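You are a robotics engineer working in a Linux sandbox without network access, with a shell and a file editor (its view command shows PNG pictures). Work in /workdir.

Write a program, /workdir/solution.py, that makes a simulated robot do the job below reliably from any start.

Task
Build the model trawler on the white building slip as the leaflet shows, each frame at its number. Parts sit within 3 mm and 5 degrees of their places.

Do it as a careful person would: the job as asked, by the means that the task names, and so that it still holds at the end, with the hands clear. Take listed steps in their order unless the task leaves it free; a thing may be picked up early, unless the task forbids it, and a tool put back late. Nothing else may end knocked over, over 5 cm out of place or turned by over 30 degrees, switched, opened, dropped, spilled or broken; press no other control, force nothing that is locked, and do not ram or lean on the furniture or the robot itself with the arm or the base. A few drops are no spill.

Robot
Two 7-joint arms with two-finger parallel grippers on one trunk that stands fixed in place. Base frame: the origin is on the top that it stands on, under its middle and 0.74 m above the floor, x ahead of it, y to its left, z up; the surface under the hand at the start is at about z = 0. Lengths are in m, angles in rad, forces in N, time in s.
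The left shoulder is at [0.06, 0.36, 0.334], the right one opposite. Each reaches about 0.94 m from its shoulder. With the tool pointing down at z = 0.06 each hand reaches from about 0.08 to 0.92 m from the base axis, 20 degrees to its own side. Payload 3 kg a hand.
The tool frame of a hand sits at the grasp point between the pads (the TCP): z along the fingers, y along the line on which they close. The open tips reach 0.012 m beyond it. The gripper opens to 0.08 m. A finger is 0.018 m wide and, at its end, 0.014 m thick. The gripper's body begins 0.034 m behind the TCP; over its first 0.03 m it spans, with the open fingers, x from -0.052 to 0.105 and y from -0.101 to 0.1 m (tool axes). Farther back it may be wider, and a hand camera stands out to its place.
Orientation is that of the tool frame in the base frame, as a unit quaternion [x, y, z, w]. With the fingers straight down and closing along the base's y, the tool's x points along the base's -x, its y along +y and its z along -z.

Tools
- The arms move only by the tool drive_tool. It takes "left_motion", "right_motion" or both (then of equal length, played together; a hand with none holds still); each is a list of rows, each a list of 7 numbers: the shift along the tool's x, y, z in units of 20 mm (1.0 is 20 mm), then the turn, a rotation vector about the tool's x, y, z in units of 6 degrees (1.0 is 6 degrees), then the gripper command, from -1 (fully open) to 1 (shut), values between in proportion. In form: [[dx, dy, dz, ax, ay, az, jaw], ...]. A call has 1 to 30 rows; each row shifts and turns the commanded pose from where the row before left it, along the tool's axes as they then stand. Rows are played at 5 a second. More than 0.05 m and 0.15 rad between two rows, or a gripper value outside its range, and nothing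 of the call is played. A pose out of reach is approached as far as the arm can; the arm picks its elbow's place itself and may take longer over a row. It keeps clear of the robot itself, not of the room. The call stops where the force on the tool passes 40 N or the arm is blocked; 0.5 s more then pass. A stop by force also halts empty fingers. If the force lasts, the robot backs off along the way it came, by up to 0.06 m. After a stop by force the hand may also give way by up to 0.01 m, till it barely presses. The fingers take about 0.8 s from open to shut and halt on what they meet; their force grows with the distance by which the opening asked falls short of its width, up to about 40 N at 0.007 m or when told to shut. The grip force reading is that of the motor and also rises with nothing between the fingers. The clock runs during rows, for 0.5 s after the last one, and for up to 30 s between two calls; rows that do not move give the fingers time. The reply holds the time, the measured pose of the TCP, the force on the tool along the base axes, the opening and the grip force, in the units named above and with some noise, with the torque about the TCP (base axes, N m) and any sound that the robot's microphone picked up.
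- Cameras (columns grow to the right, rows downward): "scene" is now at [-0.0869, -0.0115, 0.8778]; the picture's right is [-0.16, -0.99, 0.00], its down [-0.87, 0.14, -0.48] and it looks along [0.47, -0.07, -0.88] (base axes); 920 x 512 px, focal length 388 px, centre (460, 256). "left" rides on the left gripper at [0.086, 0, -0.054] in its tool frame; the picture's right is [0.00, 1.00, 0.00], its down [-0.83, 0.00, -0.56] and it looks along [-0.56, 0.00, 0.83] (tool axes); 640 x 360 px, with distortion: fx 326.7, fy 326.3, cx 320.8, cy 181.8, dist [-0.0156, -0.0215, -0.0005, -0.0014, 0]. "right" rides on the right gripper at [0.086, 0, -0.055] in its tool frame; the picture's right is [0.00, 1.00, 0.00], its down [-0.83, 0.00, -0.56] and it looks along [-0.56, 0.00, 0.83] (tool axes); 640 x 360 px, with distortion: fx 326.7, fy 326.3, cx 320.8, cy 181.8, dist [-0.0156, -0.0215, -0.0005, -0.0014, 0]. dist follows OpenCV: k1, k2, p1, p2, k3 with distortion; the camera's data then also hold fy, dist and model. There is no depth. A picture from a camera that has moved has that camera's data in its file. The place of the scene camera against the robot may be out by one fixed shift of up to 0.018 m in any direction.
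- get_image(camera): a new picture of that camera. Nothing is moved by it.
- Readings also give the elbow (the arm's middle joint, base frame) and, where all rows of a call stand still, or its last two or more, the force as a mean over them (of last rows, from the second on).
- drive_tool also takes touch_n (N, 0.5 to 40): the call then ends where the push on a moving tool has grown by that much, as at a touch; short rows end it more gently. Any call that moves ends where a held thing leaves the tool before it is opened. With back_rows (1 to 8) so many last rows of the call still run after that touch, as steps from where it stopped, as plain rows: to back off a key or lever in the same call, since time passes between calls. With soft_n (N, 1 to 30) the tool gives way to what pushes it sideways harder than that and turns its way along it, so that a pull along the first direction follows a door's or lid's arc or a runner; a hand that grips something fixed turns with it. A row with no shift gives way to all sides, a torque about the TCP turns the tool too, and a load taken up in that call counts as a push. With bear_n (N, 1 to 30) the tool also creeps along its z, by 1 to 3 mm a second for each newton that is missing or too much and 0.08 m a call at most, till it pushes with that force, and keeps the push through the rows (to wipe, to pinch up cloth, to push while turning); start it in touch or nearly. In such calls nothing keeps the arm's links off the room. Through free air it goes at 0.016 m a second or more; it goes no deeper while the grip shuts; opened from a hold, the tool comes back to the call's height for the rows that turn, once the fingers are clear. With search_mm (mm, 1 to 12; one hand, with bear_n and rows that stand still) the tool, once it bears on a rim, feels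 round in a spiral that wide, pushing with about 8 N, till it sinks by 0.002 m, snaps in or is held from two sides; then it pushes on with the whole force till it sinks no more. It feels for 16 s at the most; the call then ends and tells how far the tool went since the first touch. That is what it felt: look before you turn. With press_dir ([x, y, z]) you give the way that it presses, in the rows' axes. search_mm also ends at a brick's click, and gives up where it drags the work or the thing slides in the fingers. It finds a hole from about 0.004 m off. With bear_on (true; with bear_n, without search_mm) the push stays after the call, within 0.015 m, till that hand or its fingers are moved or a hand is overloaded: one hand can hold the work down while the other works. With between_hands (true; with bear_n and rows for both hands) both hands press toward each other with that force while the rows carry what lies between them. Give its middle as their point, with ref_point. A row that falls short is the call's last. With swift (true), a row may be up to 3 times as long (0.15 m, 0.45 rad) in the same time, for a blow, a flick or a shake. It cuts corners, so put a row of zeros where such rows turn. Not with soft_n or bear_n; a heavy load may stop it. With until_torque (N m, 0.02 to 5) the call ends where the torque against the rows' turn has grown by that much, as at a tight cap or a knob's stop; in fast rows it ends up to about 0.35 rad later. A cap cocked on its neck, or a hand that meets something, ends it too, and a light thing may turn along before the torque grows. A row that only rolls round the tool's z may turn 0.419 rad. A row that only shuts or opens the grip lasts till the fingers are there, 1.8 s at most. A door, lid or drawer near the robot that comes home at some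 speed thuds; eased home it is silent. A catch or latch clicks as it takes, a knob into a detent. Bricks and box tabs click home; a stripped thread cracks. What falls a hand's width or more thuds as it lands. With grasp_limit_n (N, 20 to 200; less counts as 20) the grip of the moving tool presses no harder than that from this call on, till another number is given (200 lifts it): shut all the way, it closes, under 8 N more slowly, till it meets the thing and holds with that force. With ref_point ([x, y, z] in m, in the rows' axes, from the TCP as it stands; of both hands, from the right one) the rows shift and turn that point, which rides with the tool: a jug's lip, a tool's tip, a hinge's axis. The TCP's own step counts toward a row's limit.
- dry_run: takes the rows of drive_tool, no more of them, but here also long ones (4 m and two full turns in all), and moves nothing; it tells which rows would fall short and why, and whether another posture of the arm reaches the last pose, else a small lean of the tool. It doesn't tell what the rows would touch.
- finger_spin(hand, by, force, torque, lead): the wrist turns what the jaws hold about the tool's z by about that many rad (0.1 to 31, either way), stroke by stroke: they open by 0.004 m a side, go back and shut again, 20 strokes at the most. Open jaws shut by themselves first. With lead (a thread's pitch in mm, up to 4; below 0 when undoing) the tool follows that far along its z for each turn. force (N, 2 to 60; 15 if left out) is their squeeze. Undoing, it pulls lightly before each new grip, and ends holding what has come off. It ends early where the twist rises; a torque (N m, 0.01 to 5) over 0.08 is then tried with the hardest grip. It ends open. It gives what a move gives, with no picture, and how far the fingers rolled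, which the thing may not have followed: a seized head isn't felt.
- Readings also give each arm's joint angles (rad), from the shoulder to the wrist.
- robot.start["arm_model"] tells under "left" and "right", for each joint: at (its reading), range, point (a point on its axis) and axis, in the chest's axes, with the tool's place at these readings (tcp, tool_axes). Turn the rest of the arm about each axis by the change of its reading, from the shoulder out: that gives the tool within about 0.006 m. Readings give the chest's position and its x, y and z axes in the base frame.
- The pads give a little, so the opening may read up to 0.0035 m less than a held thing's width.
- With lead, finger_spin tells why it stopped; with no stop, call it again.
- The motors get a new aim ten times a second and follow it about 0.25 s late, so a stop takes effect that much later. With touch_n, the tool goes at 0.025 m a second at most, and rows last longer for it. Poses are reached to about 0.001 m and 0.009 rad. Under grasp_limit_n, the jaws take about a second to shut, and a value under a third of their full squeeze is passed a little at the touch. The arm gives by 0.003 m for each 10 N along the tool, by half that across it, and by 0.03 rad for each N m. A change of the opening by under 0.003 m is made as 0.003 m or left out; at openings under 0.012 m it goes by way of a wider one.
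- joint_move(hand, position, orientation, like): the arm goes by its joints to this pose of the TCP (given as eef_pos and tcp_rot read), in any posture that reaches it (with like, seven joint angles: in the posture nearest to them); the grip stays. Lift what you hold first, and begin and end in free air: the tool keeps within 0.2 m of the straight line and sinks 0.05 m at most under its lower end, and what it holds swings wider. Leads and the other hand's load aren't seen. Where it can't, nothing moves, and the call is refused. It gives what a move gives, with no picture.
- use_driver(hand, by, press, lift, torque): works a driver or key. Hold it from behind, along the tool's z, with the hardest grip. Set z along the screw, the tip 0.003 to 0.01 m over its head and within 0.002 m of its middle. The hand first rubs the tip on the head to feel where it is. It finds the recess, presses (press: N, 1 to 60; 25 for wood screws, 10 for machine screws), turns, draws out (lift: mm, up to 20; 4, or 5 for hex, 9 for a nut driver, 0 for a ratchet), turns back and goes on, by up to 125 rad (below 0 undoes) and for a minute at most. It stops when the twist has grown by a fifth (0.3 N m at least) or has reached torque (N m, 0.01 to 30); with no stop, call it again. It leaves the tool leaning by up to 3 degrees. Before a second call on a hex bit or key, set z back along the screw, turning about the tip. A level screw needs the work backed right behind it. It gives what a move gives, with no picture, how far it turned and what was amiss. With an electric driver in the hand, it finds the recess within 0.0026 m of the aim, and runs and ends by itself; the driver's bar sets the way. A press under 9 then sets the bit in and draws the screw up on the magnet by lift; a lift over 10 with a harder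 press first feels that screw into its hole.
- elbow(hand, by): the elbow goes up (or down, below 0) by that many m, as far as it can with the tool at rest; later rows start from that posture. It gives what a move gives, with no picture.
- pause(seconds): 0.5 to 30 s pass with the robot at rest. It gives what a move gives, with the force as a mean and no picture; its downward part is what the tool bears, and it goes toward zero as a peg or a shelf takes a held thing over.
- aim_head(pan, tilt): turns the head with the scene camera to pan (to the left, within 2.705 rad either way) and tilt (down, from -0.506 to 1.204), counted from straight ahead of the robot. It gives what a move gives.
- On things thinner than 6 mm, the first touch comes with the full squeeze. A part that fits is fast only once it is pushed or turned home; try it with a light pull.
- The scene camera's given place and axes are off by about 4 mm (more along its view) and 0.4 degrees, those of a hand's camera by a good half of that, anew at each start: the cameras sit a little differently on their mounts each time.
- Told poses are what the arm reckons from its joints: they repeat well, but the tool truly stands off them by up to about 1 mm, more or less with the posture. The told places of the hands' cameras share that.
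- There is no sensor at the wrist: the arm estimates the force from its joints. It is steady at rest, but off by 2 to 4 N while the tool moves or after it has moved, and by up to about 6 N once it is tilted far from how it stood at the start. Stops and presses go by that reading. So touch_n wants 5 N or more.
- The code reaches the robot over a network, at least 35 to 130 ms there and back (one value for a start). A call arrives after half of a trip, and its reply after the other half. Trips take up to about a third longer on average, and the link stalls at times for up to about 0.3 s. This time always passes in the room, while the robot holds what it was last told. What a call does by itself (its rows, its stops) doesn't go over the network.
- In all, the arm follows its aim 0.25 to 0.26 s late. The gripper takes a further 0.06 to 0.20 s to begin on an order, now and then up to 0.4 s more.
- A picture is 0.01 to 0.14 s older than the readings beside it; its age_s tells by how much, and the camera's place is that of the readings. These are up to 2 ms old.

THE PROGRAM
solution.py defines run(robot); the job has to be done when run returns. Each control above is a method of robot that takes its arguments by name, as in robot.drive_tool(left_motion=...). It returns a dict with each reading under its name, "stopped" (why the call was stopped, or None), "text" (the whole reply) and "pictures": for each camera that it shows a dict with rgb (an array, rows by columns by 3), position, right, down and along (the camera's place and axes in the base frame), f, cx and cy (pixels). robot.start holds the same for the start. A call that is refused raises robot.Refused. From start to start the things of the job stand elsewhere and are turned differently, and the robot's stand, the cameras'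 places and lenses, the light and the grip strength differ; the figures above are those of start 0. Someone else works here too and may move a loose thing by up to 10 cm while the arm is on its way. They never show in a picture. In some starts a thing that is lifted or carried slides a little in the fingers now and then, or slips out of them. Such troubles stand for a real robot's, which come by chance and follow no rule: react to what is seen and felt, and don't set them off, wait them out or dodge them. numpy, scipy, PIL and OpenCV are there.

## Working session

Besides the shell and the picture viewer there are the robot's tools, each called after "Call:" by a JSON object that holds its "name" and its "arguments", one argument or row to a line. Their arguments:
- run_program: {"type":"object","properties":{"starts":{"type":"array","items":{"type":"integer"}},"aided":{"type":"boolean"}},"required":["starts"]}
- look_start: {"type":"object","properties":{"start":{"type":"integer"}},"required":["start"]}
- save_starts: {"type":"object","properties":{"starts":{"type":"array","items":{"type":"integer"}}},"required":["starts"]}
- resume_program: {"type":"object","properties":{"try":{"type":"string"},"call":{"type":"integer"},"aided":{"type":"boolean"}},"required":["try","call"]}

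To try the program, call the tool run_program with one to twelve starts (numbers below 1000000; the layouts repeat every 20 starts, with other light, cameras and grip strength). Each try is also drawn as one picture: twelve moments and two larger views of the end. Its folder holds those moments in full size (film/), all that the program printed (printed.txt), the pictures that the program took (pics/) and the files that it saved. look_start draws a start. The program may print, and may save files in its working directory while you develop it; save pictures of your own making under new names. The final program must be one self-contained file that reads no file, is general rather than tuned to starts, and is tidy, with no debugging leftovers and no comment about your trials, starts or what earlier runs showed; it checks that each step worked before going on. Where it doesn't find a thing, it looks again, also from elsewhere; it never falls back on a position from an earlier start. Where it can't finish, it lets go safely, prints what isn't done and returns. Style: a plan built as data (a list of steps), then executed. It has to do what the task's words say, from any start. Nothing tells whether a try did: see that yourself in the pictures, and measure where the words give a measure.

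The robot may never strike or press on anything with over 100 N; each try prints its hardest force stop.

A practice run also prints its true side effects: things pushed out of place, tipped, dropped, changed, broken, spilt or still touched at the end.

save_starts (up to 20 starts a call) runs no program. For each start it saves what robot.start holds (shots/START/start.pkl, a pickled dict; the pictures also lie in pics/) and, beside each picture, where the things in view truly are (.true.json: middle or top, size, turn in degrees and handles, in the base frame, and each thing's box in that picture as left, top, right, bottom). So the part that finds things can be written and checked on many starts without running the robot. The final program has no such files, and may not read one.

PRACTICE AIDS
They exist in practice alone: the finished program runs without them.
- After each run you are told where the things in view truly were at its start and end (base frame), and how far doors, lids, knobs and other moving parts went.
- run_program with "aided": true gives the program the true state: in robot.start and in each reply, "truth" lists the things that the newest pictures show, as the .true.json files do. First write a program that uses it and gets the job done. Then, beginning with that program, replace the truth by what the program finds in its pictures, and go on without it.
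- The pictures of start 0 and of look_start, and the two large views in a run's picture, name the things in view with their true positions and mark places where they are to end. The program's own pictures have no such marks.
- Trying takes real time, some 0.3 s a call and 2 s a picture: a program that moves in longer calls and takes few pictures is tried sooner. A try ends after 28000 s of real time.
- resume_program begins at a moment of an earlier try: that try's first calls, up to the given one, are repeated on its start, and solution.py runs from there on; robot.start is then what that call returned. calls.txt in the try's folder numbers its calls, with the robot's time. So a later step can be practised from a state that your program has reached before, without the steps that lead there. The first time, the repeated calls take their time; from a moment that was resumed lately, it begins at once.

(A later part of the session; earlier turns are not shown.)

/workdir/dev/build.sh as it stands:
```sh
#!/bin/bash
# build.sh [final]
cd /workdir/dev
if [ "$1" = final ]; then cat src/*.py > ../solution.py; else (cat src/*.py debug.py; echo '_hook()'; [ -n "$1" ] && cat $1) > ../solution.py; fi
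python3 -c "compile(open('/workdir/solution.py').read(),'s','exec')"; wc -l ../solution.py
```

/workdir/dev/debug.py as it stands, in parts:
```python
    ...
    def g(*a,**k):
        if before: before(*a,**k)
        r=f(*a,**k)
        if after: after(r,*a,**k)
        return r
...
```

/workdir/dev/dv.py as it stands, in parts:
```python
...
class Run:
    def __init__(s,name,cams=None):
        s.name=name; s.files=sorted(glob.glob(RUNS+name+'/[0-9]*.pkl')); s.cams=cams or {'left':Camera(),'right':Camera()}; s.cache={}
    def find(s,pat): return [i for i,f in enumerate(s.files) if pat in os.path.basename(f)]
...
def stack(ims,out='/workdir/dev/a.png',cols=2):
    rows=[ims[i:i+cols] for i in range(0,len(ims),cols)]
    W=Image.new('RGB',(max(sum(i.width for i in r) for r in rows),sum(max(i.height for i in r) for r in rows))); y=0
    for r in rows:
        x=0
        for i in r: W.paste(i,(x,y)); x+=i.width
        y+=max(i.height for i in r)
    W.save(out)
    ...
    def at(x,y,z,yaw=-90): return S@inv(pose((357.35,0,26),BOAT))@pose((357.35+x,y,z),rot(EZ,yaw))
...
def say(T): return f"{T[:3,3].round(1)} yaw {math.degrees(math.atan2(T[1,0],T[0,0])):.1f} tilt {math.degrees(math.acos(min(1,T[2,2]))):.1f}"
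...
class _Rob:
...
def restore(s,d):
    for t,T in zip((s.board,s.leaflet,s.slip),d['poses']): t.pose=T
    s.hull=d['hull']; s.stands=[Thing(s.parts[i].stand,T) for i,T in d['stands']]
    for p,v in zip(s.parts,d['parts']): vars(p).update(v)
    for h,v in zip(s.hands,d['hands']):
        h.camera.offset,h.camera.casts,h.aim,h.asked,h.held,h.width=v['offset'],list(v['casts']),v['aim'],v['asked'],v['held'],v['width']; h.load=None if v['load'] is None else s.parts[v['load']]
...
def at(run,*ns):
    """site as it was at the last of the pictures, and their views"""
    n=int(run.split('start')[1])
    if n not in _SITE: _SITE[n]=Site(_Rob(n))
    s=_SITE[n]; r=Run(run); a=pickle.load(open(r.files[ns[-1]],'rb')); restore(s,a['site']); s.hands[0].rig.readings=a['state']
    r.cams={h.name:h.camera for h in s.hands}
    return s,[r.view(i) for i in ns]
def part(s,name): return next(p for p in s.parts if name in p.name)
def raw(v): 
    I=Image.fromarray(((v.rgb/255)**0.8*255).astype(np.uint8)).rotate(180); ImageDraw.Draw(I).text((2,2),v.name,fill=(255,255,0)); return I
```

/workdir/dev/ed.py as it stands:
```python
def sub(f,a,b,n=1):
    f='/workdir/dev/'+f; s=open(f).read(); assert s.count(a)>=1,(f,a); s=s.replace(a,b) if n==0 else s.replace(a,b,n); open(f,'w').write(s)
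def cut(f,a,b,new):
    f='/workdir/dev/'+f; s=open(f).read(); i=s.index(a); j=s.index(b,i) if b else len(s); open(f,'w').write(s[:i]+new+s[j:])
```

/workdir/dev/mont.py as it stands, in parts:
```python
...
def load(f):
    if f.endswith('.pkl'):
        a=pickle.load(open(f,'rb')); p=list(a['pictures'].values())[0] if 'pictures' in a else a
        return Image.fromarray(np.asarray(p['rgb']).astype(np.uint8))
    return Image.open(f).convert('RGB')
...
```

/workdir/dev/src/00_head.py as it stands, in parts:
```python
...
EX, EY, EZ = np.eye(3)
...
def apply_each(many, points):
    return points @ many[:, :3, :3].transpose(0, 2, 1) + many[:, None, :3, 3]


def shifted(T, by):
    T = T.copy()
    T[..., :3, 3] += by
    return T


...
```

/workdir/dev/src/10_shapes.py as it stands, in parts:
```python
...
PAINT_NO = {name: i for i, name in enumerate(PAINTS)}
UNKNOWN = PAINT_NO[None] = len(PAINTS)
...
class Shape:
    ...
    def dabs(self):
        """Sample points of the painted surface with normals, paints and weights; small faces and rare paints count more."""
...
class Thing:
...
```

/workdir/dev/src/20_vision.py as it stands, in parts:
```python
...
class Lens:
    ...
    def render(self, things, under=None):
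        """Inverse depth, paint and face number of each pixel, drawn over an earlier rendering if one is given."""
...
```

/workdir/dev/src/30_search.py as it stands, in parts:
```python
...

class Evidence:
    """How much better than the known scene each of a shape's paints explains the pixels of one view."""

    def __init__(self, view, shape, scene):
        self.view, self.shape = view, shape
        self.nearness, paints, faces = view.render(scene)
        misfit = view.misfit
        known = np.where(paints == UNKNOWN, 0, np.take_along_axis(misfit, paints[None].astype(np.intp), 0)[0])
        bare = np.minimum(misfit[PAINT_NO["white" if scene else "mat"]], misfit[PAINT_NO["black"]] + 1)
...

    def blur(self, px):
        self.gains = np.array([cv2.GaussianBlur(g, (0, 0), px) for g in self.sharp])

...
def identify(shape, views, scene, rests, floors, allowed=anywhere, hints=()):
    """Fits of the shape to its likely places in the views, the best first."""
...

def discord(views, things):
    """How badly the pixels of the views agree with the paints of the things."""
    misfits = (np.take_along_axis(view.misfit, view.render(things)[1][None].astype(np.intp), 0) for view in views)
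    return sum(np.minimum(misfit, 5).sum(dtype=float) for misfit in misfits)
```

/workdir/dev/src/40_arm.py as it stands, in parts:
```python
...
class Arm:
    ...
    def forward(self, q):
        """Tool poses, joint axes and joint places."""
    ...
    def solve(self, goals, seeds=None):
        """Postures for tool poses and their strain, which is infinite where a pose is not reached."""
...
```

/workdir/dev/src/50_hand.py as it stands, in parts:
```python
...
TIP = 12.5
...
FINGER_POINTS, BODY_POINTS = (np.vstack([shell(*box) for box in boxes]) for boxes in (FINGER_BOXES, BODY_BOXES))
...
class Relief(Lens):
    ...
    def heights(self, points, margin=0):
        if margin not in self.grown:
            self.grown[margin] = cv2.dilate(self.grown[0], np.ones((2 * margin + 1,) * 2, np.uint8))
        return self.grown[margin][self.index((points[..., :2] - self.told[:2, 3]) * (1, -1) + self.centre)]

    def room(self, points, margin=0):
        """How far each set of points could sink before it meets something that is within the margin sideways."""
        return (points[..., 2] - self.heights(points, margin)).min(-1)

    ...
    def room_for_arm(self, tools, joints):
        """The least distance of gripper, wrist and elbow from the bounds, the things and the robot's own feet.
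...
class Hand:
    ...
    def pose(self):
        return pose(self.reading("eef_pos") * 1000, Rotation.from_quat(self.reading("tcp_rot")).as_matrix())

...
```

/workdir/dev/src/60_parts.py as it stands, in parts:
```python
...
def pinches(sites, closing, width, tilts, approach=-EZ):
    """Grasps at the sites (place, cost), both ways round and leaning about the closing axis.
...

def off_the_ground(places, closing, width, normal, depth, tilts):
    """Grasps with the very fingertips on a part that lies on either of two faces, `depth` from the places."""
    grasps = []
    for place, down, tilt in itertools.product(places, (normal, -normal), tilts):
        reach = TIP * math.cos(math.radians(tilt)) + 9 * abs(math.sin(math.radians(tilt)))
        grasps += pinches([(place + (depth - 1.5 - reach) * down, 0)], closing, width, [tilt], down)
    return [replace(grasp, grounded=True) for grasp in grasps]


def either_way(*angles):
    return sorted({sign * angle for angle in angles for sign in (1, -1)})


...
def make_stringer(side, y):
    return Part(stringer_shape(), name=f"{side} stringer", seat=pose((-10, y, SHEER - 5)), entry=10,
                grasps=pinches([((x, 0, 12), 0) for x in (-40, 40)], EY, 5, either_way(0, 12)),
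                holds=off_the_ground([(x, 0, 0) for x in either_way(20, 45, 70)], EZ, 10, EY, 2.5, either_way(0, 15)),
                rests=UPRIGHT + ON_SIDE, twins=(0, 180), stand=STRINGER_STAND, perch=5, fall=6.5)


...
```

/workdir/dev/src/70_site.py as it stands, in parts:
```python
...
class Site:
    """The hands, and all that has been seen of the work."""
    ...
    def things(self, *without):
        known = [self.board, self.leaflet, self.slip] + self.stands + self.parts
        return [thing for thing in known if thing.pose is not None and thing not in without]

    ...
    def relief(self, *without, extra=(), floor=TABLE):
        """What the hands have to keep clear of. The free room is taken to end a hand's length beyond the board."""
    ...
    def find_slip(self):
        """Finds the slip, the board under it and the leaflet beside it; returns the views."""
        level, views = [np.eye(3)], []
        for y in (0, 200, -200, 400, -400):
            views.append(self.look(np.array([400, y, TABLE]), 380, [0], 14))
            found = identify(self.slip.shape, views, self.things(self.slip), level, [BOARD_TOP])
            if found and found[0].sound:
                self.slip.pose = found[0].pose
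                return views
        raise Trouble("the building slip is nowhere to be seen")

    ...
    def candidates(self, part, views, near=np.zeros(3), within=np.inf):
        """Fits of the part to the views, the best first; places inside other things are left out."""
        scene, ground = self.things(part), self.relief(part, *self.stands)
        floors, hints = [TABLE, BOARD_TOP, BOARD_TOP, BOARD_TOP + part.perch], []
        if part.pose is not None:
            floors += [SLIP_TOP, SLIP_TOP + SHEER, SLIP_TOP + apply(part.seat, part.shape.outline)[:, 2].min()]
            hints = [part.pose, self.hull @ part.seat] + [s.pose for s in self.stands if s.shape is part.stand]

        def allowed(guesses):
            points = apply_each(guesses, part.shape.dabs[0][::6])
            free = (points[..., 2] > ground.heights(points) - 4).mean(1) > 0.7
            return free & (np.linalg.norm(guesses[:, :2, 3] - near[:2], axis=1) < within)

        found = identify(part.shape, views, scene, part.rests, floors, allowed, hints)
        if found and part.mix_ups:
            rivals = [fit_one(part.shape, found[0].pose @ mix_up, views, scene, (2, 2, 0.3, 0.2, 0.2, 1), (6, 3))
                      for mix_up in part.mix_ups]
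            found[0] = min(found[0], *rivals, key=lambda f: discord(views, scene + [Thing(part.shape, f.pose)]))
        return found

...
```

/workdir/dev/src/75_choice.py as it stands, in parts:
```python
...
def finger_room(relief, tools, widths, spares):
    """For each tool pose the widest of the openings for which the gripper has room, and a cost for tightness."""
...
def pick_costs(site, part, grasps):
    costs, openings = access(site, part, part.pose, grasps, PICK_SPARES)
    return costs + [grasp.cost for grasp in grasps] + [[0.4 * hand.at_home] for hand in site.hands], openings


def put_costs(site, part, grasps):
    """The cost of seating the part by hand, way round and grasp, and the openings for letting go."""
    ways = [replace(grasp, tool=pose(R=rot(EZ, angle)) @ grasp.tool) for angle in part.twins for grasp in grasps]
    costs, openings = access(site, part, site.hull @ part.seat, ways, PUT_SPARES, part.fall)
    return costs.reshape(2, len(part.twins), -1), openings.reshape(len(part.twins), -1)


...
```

```bash
cd /workdir/dev; export OMP_NUM_THREADS=1 OPENBLAS_NUM_THREADS=1; cat > w2.py <<'EOF'
from dv import *
import dv
d=sys.argv[1]; n=int(sys.argv[2]); s=Site(dv._Rob(n))
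f=sorted(glob.glob(d+'/[0-9]*.pkl'))[int(sys.argv[3]) if len(sys.argv)>3 else -1]; a=pickle.load(open(f,'rb')); restore(s,a['site']); s.hands[0].rig.readings=a['state']
p=next(p for p in s.parts if not p.placed); print(p.name,say(p.pose),'lean',s.lean,say(s.hull))
c,o=pick_costs(s,p,p.grasps); print('pick',np.sort(c,1)[:,:12]); c2,o=put_costs(s,p,p.grasps); print('put',np.sort(c2.min(1),1)[:,:12]); print('sum',np.sort(c+c2.min(1),1)[:,:8])
if p.holds: print('holds',np.sort(pick_costs(s,p,p.holds)[0],1)[:,:12])
EOF
python3 w2.py /tmp/fake3 3;python3 w2.py /tmp/fake13 13
```

```text
port stringer [217.3 225.   20. ] yaw -90.0 tilt 0.1 lean 0.07101077982877664 [357.4 100.   26.4] yaw -90.0 tilt 0.1
pick [[inf inf inf inf inf inf inf inf inf inf inf inf]
 [inf inf inf inf inf inf inf inf inf inf inf inf]]
put [[0.6  0.6  5.24 5.24  inf  inf  inf  inf  inf  inf  inf  inf]
 [0.6  0.6  2.7  2.7   inf  inf  inf  inf  inf  inf  inf  inf]]
sum [[inf inf inf inf inf inf inf inf]
 [inf inf inf inf inf inf inf inf]]
holds [[inf inf inf inf inf inf inf inf inf inf inf inf]
 [inf inf inf inf inf inf inf inf inf inf inf inf]]
starboard stringer [ 217.4 -245.    20.1] yaw -90.0 tilt 0.1 lean -0.07261127038902453 [ 357.3 -100.1   26.4] yaw -90.0 tilt 0.0
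pick [[inf inf inf inf inf inf inf inf inf inf inf inf]
 [inf inf inf inf inf inf inf inf inf inf inf inf]]
put [[0.   0.   2.47 2.47  inf  inf  inf  inf  inf  inf  inf  inf]
 [0.   0.   4.35 4.35  inf  inf  inf  inf  inf  inf  inf  inf]]
sum [[inf inf inf inf inf inf inf inf]
 [inf inf inf inf inf inf inf inf]]
holds [[inf inf inf inf inf inf inf inf inf inf inf inf]
 [inf inf inf inf inf inf inf inf inf inf inf inf]]
```

```bash
cd /workdir/dev; export OMP_NUM_THREADS=1 OPENBLAS_NUM_THREADS=1; cat >> w2.py <<'EOF'
if os.environ.get('V'):
    rel=s.relief(); T=p.pose@np.array([g.tool for g in p.grasps]); print(finger_room(rel,T,[g.width for g in p.grasps],PICK_SPARES))
    print(T[:,:3,3].T); print(T[:,:2,2].T); print(T[:,:2,0].T)
    for h in s.hands:
        for dz in (0,30,60):
            q,st=h.arm.solve(shifted(T,dz*EZ)); r,_,j=h.arm.forward(q); print(h.name,dz,st,rel.room_for_arm(r,j).round())
EOF
V=1 python3 w2.py /tmp/fake3 3 | tail -16
```

```text
holds [[inf inf inf inf inf inf inf inf inf inf inf inf]
 [inf inf inf inf inf inf inf inf inf inf inf inf]]
(array([inf, inf, inf, inf, inf, inf, inf, inf, inf, inf, inf, inf]), array([0., 0., 0., 0., 0., 0., 0., 0., 0., 0., 0., 0.]))
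[[217.34 217.34 217.34 217.34 217.34 217.34 217.3  217.3  217.3  217.3  217.3  217.3 ]
 [265.01 265.01 265.01 265.01 265.01 265.01 185.01 185.01 185.01 185.01 185.01 185.01]
 [ 32.04  32.04  32.04  32.04  32.04  32.04  32.03  32.03  32.03  32.03  32.03  32.03]]
[[ 0.    0.    0.    0.    0.    0.    0.    0.    0.    0.    0.    0.  ]
 [-0.21  0.    0.21 -0.21  0.    0.21 -0.21  0.    0.21 -0.21  0.    0.21]]
[[ 0.    0.    0.   -0.   -0.   -0.    0.    0.    0.   -0.   -0.   -0.  ]
 [ 0.98  1.    0.98 -0.98 -1.   -0.98  0.98  1.    0.98 -0.98 -1.   -0.98]]
left 0 [2.14 1.77 2.62 2.14  inf 1.35 1.29 2.14 1.38  inf 2.15 1.38] [-9. -7. -9. -9.  8. -9.  6. 37. 34. 39. 37. 34.]
left 30 [4.86  inf  inf 4.39 1.96  inf 1.7   inf 4.05 2.03  inf 3.44] [ 0. 14. 12. -0. 13. 67. 36. 56. 65. 36. 56. 65.]
left 60 [6.64  inf  inf  inf  inf  inf 3.26  inf  inf 3.26  inf  inf] [ -8. -32. -29.  -7.  18.  66.  38.  18.   8.  38.  12.   7.]
right 0 [0.29 0.09 0.2  0.29 0.09 0.   0.   0.01 0.65 0.   0.   0.01] [-9. -7. -9. -9. -7. -9.  6. 37. 35.  6. 37. 35.]
right 30 [0.27 0.07 0.2  0.27 0.07 0.   0.   0.01 0.76 0.   0.   0.01] [-0. 13. 21. -0. 13. 21. 36. 67. 65. 36. 67. 65.]
right 60 [0.26 0.06 0.18 0.26 0.06 0.   0.   0.01 0.76 0.   0.   0.01] [-8.  4. 18. -8.  4. 18. 38. 58. 81. 38. 67. 88.]
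```

```bash
cd /workdir/dev; export OMP_NUM_THREADS=1 OPENBLAS_NUM_THREADS=1; cat >> w2.py <<'EOF'
    b=apply_each(T,BODY_POINTS); print(rel.room(b,6)); d=b[1,:,2]-rel.heights(b[1],6); print(b[1][d.argmin()]); print([(q.name,q.placed,q.pose[:3,3].round()) for q in s.parts])
EOF
V=1 python3 w2.py /tmp/fake3 3 | tail -3; grep -n "TROUBLE" /tmp/fake3/log.txt | head -3
```

```text
[ -3.47  -2.72  -1.18  -3.47  -2.72  -1.18 -25.34 -20.05 -23.08 -25.34 -20.05 -23.08]
[179.69 265.03  65.96]
[('keel', True, array([357., 100.,  86.])), ('frame 1', True, array([357., 210.,  86.])), ('frame 2', True, array([357., 170.,  86.])), ('frame 3', True, array([357., 130.,  86.])), ('frame 4', True, array([357.,  90.,  86.])), ('frame 5', True, array([357.,  50.,  86.])), ('frame 6', True, array([357.,  10.,  86.])), ('frame 7', True, array([357., -30.,  86.])), ('port stringer', np.False_, array([217., 225.,  20.])), ('starboard stringer', False, array([218., -45.,  20.])), ('aft deck', False, array([475., 174.,  10.])), ('fore deck', False, array([475.,  20.,  10.])), ('wheelhouse', False, array([174., 273.,  36.])), ('mast', False, array([ 487., -225.,   72.]))]
488:#164 t227 !!TROUBLE there is no grasp that takes the port stringer to its seat
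506:#177 t241 !!TROUBLE there is no grasp that takes the port stringer to its seat
519:#185 t249 !!TROUBLE there is no grasp that takes the port stringer to its seat
```

```bash
cd /workdir/dev; export OMP_NUM_THREADS=1 OPENBLAS_NUM_THREADS=1; cat > y2.py <<'EOF'
from dv import *
import dv
for n in range(20):
    s=Site(dv._Rob(n)); tr={t['name']:t for c in('scene','right','left') for t in json.load(open(f'/workdir/shots/{n}/pics/000_{c}.true.json'))['things'] if t['centre'][2]<0.3}
    w=tr.get('trawler wheelhouse')
    print(n,s.hands[0].arm.shoulder.round(),'yc',tr['building slip']['centre'][1],w and (w['centre'],w['yaw'],w.get('tilt')))
EOF
python3 y2.py; V=1 python3 w2.py /tmp/fake13 13 | tail -16 | cut -c1-200; cat x1.py | head -40
```

```text
0 [ 60. 360. 334.] yc 0.0 ([0.554, -0.275, 0.025], 135.0, 15)
1 [ 60. 360. 334.] yc 0.0 ([0.502, -0.277, 0.029], -130.0, 0)
2 [ 60. 360. 334.] yc 0.1 ([0.519, -0.308, 0.025], 71.0, 19)
3 [ 60. 360. 334.] yc 0.1 ([0.401, -0.327, 0.02], 95.0, 86)
4 [ 60. 360. 334.] yc 0.1 ([0.38, -0.303, 0.026], 115.0, 18)
5 [ 60. 360. 334.] yc 0.1 ([0.371, -0.287, 0.029], 54.0, 0)
6 [ 60. 360. 334.] yc 0.1 ([0.467, -0.308, 0.025], 140.0, 14)
7 [ 60. 360. 334.] yc 0.1 ([0.474, -0.275, 0.029], 158.0, 0)
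8 [ 60. 360. 334.] yc 0.0 ([0.461, -0.262, 0.029], -112.0, 0)
9 [ 60. 360. 334.] yc 0.1 ([0.366, -0.275, 0.029], -169.0, 0)
10 [ 60. 360. 334.] yc 0.1 ([0.48, -0.272, 0.029], 151.0, 0)
11 [ 60. 360. 334.] yc 0.1 ([0.51, -0.305, 0.025], -107.0, 19)
12 [ 60. 360. 334.] yc 0.0 ([0.535, -0.348, 0.029], -2.0, 0)
13 [ 60. 360. 334.] yc -0.1 ([0.477, -0.506, 0.025], 148.0, 16)
14 [ 60. 360. 334.] yc 0.05 ([0.556, -0.238, 0.025], 54.0, 15)
15 [ 60. 360. 334.] yc -0.05 ([0.339, -0.421, 0.029], -76.0, 0)
[[ 217.36  217.36  217.36  217.36  217.36  217.36  217.36  217.36  217.36  217.36  217.36  217.36]
 [-205.03 -205.03 -205.03 -205.03 -205.03 -205.03 -285.03 -285.03 -285.03 -285.03 -285.03 -285.03]
 [  32.08   32.08   32.08   32.08   32.08   32.08   32.13   32.13   32.13   32.13   32.13   32.13]]
[[ 0.    0.    0.    0.    0.    0.    0.    0.    0.    0.    0.    0.  ]
 [-0.21 -0.    0.21 -0.21 -0.    0.21 -0.21 -0.    0.21 -0.21 -0.    0.21]]
[[ 0.   -0.   -0.   -0.    0.    0.    0.   -0.   -0.   -0.    0.    0.  ]
 [ 0.98  1.    0.98 -0.98 -1.   -0.98  0.98  1.    0.98 -0.98 -1.   -0.98]]
left 0 [0.01 0.   0.02 0.52 0.   0.02 0.02 0.18 0.39 0.16 0.18 0.39] [35. 37. 30. 35. 37. 30. 16.  8. -0. 16.  8. -0.]
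left 30 [0.01 0.   0.   0.57 0.   0.   0.   0.16 0.37 0.13 0.16 0.37] [65. 37. 17. 65. 37. 17. 13. -4. -7. 13. -4. -7.]
left 60 [0.01 0.   0.   0.56 0.   0.   0.   0.15 0.36 0.12 0.15 0.36] [ 69.  37.  12.  69.  37.  12.   5. -11. -21.   5. -11. -21.]
right 0 [ inf  inf  inf  inf  inf 1.5  1.73  inf 2.38 2.51 1.95 2.38] [ 33.  37.  40.  33.  37.  31.  16. -74.   0.  16.   9.   0.]
right 30 [ inf  inf  inf  inf 1.95  inf  inf  inf 4.52  inf 2.2  5.32] [ 64.  38.  16.  64.  37.  19.  57. -30.  -7.  45.  -4.  -7.]
right 60 [ inf  inf 3.29  inf  inf 4.84  inf  inf 6.47  inf  inf  inf] [  4.  82.  12.   4.  21.  13.  62.  12. -20. -16. -30. -18.]
[-23.14 -20.11 -16.28 -23.14 -20.11 -16.28  31.44  40.17  35.7   34.85  40.17  35.7 ]
[ 319.29 -183.     66.26]
[('keel', True, array([ 357., -100.,   86.])), ('frame 1', True, array([357.,  10.,  86.])), ('frame 2', True, array([357., -30.,  86.])), ('frame 3', True, array([357., -70.,  86.])), ('frame 4', Tru
def run(robot):
    from scipy.spatial import cKDTree
    site=Site(robot); L,R=site.hands; air=site.relief(floor=0)
    site.park(R)
    for pitch in (0,20,35):
        T=pose((430,440,60),tool_down(90,pitch)); air.bounds[1,1]=700
        L.travel(T,air); L.grip(40)
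        for k in range(2):
            L.glide((shifted(T,-40*EZ),5)); L.glide((shifted(T,-56*EZ),0.6),touch=5); print('pitch',pitch,'z',L.pose[2,3].round(2),L.reading('contact_force'))
        L.glide((T,10))
    def pts(T,w): return apply(T,np.vstack([BODY_POINTS,finger_points(w)]))
    for name,g1,g2 in (('f20/45',pinches([((-9,0,-24),0)],EZ,48,[20],EX),pinches([((0,20,-2),0)],EX,4,[-45])),
                       ('f0/58',pinches([((-9,0,-24),0)],EZ,48,[0],EX),pinches([((0,20,-2),0)],EX,4,[-58])),
                       ('f20/36',pinches([((-9,0,-24),0)],EZ,48,[20],EX),pinches([((0,20,-2),0)],EX,4,[-36])),
                       ('wh',pinches([((0,0,-14),0)],EX,36,[45],EZ),pinches([((0,0,14),0)],EY,40,[45]))):
        best=None
        for a in g1:
          for b in g2:
            d1,d2=a.tool[:3,2],b.tool[:3,2]; h=math.acos(d1@d2)/2
            gapp=cKDTree(pts(a.tool,a.width)).query(pts(b.tool,b.width+20))[0].min()
            for yaw in (0,25,-25):
              for tilt in (0,-20):
                Rm=rot(EZ,yaw)@rot(EY,tilt)@Rotation.align_vectors([(0,-math.sin(h),-math.cos(h)),(0,math.sin(h),-math.cos(h))],[d1,d2])[0].as_matrix()
                X=pose((380,0,260),Rm); c=L.arm.solve(X@a.tool)[1][0]+R.arm.solve(X@b.tool)[1][0]+R.arm.solve(X@b.tool@pose((0,0,-60)))[1][0]-min(gapp,15)/3
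                if best is None or c<best[0]: best=(c,X,a,b,gapp)
        c,X,a,b,gapp=best; air=site.relief(floor=105)
        try:
            L.travel(X@a.tool,air); L.grip(a.width); R.grip(b.width+20)
            R.travel(X@b.tool@pose((0,0,-60)),air)
            ok=R.glide((X@b.tool,5),touch=7); print(name,round(c,1),'gap',round(gapp,1),ok,gap(R.pose,X@b.tool),site.hands[0].rig.readings['text'][:200].split('time_s')[0])
            R.snap(); robot.get_image(camera='scene')
            R.glide((X@b.tool@pose((0,0,-60)),10))
        except Trouble as t: print(name,c,t)
        site.park(R)Traceback (most recent call last):
  File "/workdir/dev/y2.py", line 6, in <module>
    print(n,s.hands[0].arm.shoulder.round(),'yc',tr['building slip']['centre'][1],w and (w['centre'],w['yaw'],w.get('tilt')))
                                                 ~~^^^^^^^^^^^^^^^^^
KeyError: 'building slip'
```

```bash
cd /workdir/dev; export OMP_NUM_THREADS=1 OPENBLAS_NUM_THREADS=1; python3 - <<'EOF'
from ed import *
f='src/60_parts.py'
cut(f,"def off_the_ground(","def either_way",'''def by_the_tips(places, closing, width, depth, tilts, down=-EZ):
    """Grasps whose fingertips end `depth` beyond the places."""
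    grasps = []
    for place, tilt in itertools.product(places, tilts):
        reach = TIP * math.cos(math.radians(tilt)) + 9 * abs(math.sin(math.radians(tilt)))
        grasps += pinches([(place + (depth - reach) * down, 0)], closing, width, [tilt], down)
    return grasps


def off_the_ground(places, closing, width, normal, depth, tilts):
    """Grasps on a part that lies on either of two faces, which are `depth` from the places."""
    return [replace(grasp, grounded=True) for down in (normal, -normal)
            for grasp in by_the_tips(places, closing, width, depth - 1.5, tilts, down)]


''')
sub(f,"pinches([((x, 0, 12), 0) for x in (-40, 40)], EY, 5, either_way(0, 12))","by_the_tips([(x, 0, 0) for x in either_way(35, 40)], EY, 5, 0.5, either_way(0, 10, 18))")
sub(f,"fall=6.5","fall=7")
f='src/30_search.py'
cut(f,"class Evidence:","    def blur(",'''def discord(view, layers, ground="white"):
    """How badly each pixel agrees with a rendering; where that shows nothing, the ground or the robot may be."""
    _, paints, faces = layers
    known = np.where(paints == UNKNOWN, 0, np.take_along_axis(view.misfit, paints[None].astype(np.intp), 0)[0])
    bare = np.minimum(view.misfit[PAINT_NO[ground]], view.misfit[PAINT_NO["black"]] + 1)
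    return np.where(faces > 0, known, bare).astype(np.float32)


def gain(thing, views, scene):
    """How much better the pixels that the thing covers are explained with it than without it."""
    total, count = 0.0, 1
    for view in views:
        without = view.render(scene)
        layers = view.render([thing], without)
        covered = layers[2] > without[2].max()
        total += (np.minimum(discord(view, without), 5) - np.minimum(discord(view, layers), 5))[covered].sum()
        count += covered.sum()
    return total / count


class Evidence:
    """How much better than the known scene each of a shape's paints explains the pixels of one view."""

    def __init__(self, view, shape, scene):
        self.view, self.shape = view, shape
        layers = view.render(scene)
        self.nearness = layers[0]
        paints, self.layer = np.unique(shape.dabs[2], return_inverse=True)
        misfit = view.misfit[paints].astype(np.float32)
        gains = np.clip((discord(view, layers, "white" if scene else "mat") - misfit) / 3, -1, 1)
        self.gains = self.sharp = np.minimum(gains, np.maximum(1.3 - misfit / 3, -1))

''')
EOF
cat > y3.py <<'EOF'
from dv import *
import dv
for run in ['011_start16','011_start1','011_start5','011_start13']:
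    s,vs=at(run,*range(14)); vs=[vs[i] for i in (0,2,5,6,8,11,12)]
    print(run,' '.join(f"{p.name[:1]+p.name[-1]}:{gain(p,vs,[t for t in s.things(p) if t not in s.stands]):.1f}" for p in s.parts))
    for p in (s.parts[0],s.parts[-2]): print('  ',[round(gain(Thing(p.shape,p.pose@A),vs,s.things(p)),2) for A in (np.eye(4),)+p.mix_ups])
os.system('ln -sfn /tmp/fake3 /workdir/runs/f_start3')
s,vs=at('f_start3',*range(14)); p=s.parts[-2]; print(gain(p,vs[:13],s.things(p)))
EOF
python3 y3.py; grep "IDENT wheel" /tmp/fake3/log.txt | cut -c1-200; rm ../runs/f_start3
```

```text
#28 t35 IDENT wheelhouse 1.1s s0.72 m1.00 n31 [174.4 272.8  36.3] yaw -131.0 tilt 56.1 | s0.50 m1.00 n15 [143.  -77.1  20.1] yaw -46.7 tilt 86.0 | s0.39 m1.00 n13 [153.7 276.8  25.8] yaw -65.5 tilt 23Traceback (most recent call last):
  File "/workdir/dev/y3.py", line 5, in <module>
    print(run,' '.join(f"{p.name[:1]+p.name[-1]}:{gain(p,vs,[t for t in s.things(p) if t not in s.stands]):.1f}" for p in s.parts))
              ~~~~~~~~^^^^^^^^^^^^^^^^^^^^^^^^^^^^^^^^^^^^^^^^^^^^^^^^^^^^^^^^^^^^^^^^^^^^^^^^^^^^^^^^^^^^^^^^^^^^^^^^^^^^^^^^^^^^
  File "/workdir/dev/y3.py", line 5, in <genexpr>
    print(run,' '.join(f"{p.name[:1]+p.name[-1]}:{gain(p,vs,[t for t in s.things(p) if t not in s.stands]):.1f}" for p in s.parts))
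                                                  ~~~~^^^^^^^^^^^^^^^^^^^^^^^^^^^^^^^^^^^^^^^^^^^^^^^^^^^^
  File "/workdir/dev/src/30_search.py", line 18, in gain
    total += (np.minimum(discord(view, without), 5) - np.minimum(discord(view, layers), 5))[covered].sum()
                         ~~~~~~~^^^^^^^^^^^^^^^
  File "/workdir/dev/src/30_search.py", line 179, in discord
    misfits = (np.take_along_axis(view.misfit, view.render(things)[1][None].astype(np.intp), 0) for view in views)
                                                                                                            ^^^^^
TypeError: 'View' object is not iterable
rm: cannot remove '../runs/f_start3': No such file or directory
```

```bash
cd /workdir/dev; export OMP_NUM_THREADS=1 OPENBLAS_NUM_THREADS=1; python3 - <<'EOF'
from ed import *
cut('src/30_search.py',"def discord(views, things)",None,'')
EOF
python3 y3.py;  rm ../runs/f_start3
```

```text
011_start16 kl:4.5 f1:3.6 f2:3.9 f3:4.3 f4:4.4 f5:3.8 f6:3.9 f7:3.7 pr:4.2 sr:3.8 ak:4.5 fk:4.3 we:3.0 mt:3.2
   [np.float64(4.13), np.float64(4.25)]
   [np.float64(3.02), np.float64(2.7), np.float64(2.62), np.float64(2.7)]
011_start1 kl:4.7 f1:3.5 f2:4.1 f3:4.3 f4:4.5 f5:3.5 f6:4.1 f7:3.5 pr:3.9 sr:4.1 ak:4.4 fk:4.3 we:3.6 mt:3.3
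   [np.float64(4.26), np.float64(4.16)]
   [np.float64(3.64), np.float64(3.22), np.float64(3.15), np.float64(3.25)]
011_start5 kl:4.7 f1:3.8 f2:4.1 f3:4.4 f4:4.6 f5:3.7 f6:4.3 f7:1.9 pr:4.3 sr:4.0 ak:4.3 fk:4.4 we:3.6 mt:2.8
   [np.float64(4.32), np.float64(4.25)]
   [np.float64(3.64), np.float64(3.34), np.float64(3.23), np.float64(3.35)]
011_start13 kl:4.6 f1:3.6 f2:4.1 f3:4.5 f4:4.5 f5:3.5 f6:4.1 f7:3.6 pr:4.3 sr:4.0 ak:4.4 fk:4.3 we:3.5 mt:3.2
   [np.float64(4.25), np.float64(4.12)]
   [np.float64(3.53), np.float64(3.12), np.float64(3.29), np.float64(3.15)]
-0.22767039331896552
```

```bash
cd /workdir/dev; export OMP_NUM_THREADS=1 OPENBLAS_NUM_THREADS=1; python3 - <<'EOF'
from ed import *
f='src/70_site.py'
sub(f,'''        found = identify(part.shape, views, scene, part.rests, floors, allowed, hints)
''','''        def worth(f):
            return gain(Thing(part.shape, f.pose), views, scene)

        found = [f for f in identify(part.shape, views, scene, part.rests, floors, allowed, hints)[:3] if worth(f) > 0.2]
''')
sub(f,"found[0] = min(found[0], *rivals, key=lambda f: discord(views, scene + [Thing(part.shape, f.pose)]))","found[0] = max(found[0], *rivals, key=worth)")
sub(f,'''            if found and found[0].sound:
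                self.note''','''            if found and found[0].sound and found[0].points >= 100:
                self.note''')
EOF
(timeout 570 python3 fake.py 13 > /tmp/f13.txt 2>&1 &) ; timeout 570 python3 fake.py 3 2>&1 | tail -20; sleep 5; tail /tmp/f13.txt
```

```text
find all parts: the wheelhouse is nowhere to be seen
find all parts: the wheelhouse is nowhere to be seen
find all parts: the wheelhouse is nowhere to be seen
Not done: find all parts; seat the keel; seat the frame 1; seat the frame 2; seat the frame 3; seat the frame 4; seat the frame 5; seat the frame 6; seat the frame 7; seat the port stringer; seat the starboard stringer; seat the aft deck; seat the fore deck; seat the wheelhouse; seat the mast
80.99277544021606 154.42667526514538
```

```bash
cd /workdir/dev; export OMP_NUM_THREADS=1 OPENBLAS_NUM_THREADS=1; cat /tmp/f13.txt; grep -E "IDENT wheel|SNAP" /tmp/fake3/log.txt | cut -c1-200 | sed -n 13,32p; python3 - <<'EOF'
from dv import *
os.system('ln -sfn /tmp/fake3 /workdir/runs/f_start3')
s,vs=at('f_start3',11,12,13,14,15,16,17,18,19); stack([raw(v).resize((427,240)) for v in vs],cols=3)
os.system('rm /workdir/runs/f_start3')
EOF
```

```text
#28 t35 SNAP 12 left survey 
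#28 t35 IDENT wheelhouse 1.2s s0.72 m1.00 n31 [174.4 272.8  36.3] yaw -131.0 tilt 56.1 | s0.50 m1.00 n15 [143.  -77.1  20.1] yaw -46.7 tilt 86.0 | s0.39 m1.00 n13 [153.7 276.8  25.8] yaw -65.5 tilt 23
#30 t37 SNAP 13 left locate 
#32 t39 SNAP 14 left locate 
#32 t39 IDENT wheelhouse 0.6s s0.22 m0.34 n41 [ 364.3 -327.2   30. ] yaw -106.3 tilt 86.0 | s0.18 m0.71 n20 [221.2 221.7  22.4] yaw -71.5 tilt 9.0 | s0.00 m0.00 n0 [ 342.8 -398.3   29.1] yaw 21.0 tilt
#34 t42 SNAP 15 left locate 
#36 t46 SNAP 16 left locate 
#36 t46 IDENT wheelhouse 0.5s s0.53 m0.36 n21 [555.2 130.5  27. ] yaw 0.1 tilt 0.0 | s0.45 m0.36 n22 [555.2 133.1  27. ] yaw -0.7 tilt 0.0 | s0.00 m0.00 n0 [550.6 121.1  27. ] yaw 161.4 tilt 0.0
#38 t49 SNAP 17 left locate 
#40 t51 SNAP 18 left locate 
#40 t51 IDENT wheelhouse 0.7s s0.00 m0.00 n0 [223.7 129.8  17. ] yaw -128.9 tilt 0.0 | s0.00 m0.00 n0 [217.6 172.8  34.9] yaw -52.8 tilt 0.0 | s0.00 m0.00 n0 [221.1 125.9  17. ] yaw 139.2 tilt 0.0
#42 t53 SNAP 19 left locate 
#44 t55 SNAP 20 left locate 
#44 t55 IDENT wheelhouse 0.4s s0.00 m0.00 n0 [255.5  34.1  27. ] yaw 99.8 tilt 0.0 | s0.00 m0.00 n0 [255.4  37.   27. ] yaw -167.4 tilt 0.0 | s0.00 m0.00 n0 [258.7  35.5  27. ] yaw -75.1 tilt 0.0
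#46 t59 SNAP 21 left locate 
#48 t62 SNAP 22 left locate 
#48 t62 IDENT wheelhouse 0.7s s0.33 m1.00 n15 [ 147.  -266.2   30. ] yaw 12.2 tilt 86.0 | s0.25 m1.00 n8 [ 427.9 -511.4   19.2] yaw 0.8 tilt 86.0 | s0.06 m1.00 n44 [ 432.  -487.9   30. ] yaw -114.1 ti
#50 t63 SNAP 23 left locate 
#52 t66 SNAP 24 left locate 
#52 t66 IDENT wheelhouse 0.6s s0.48 m1.00 n26 [312.1  -9.3  30. ] yaw -78.9 tilt 86.0 | s0.35 m0.94 n26 [329.7  -9.8  30. ] yaw -70.5 tilt 86.0 | s0.26 m0.43 n126 [323.9 -40.5  34.2] yaw 6.0 tilt 8.8
```

View /workdir/dev/a.png

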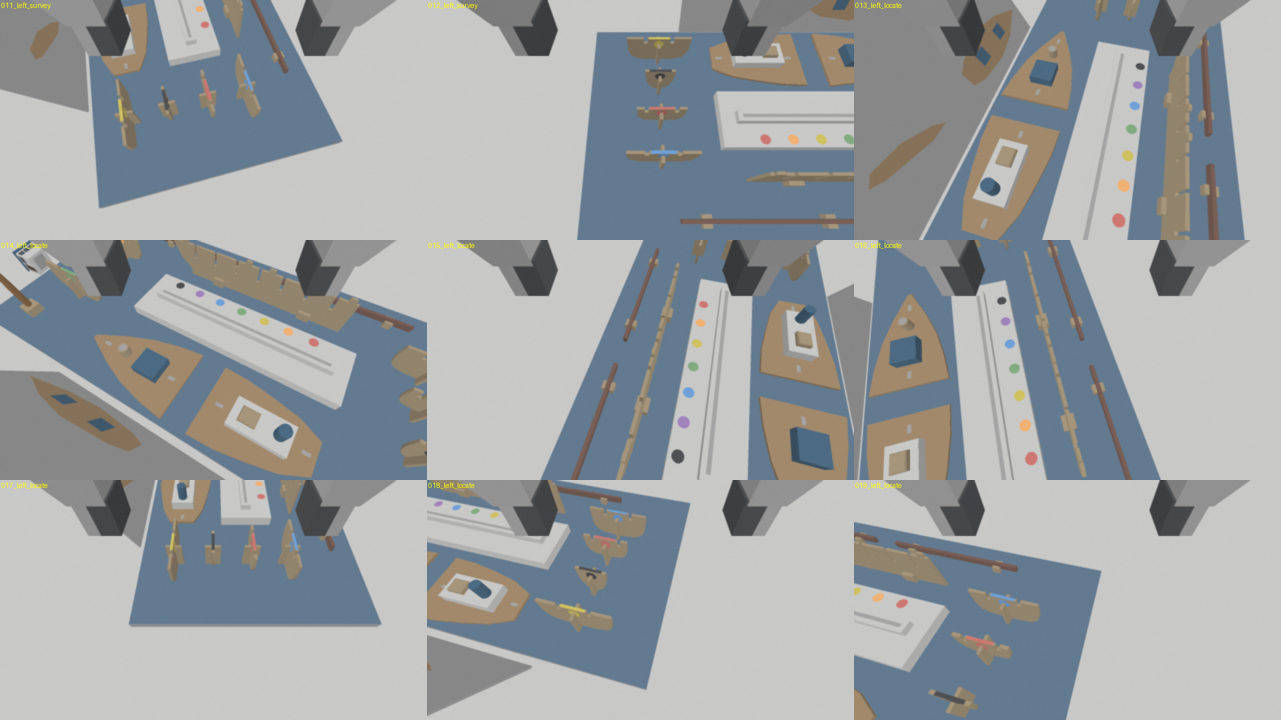

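```bash
cd /workdir/dev; sleep 30; cat /tmp/f13.txt; ./build.sh
```

```text
The trawler is built.
95.695152759552 355.43747766179615
2002 ../solution.py
```

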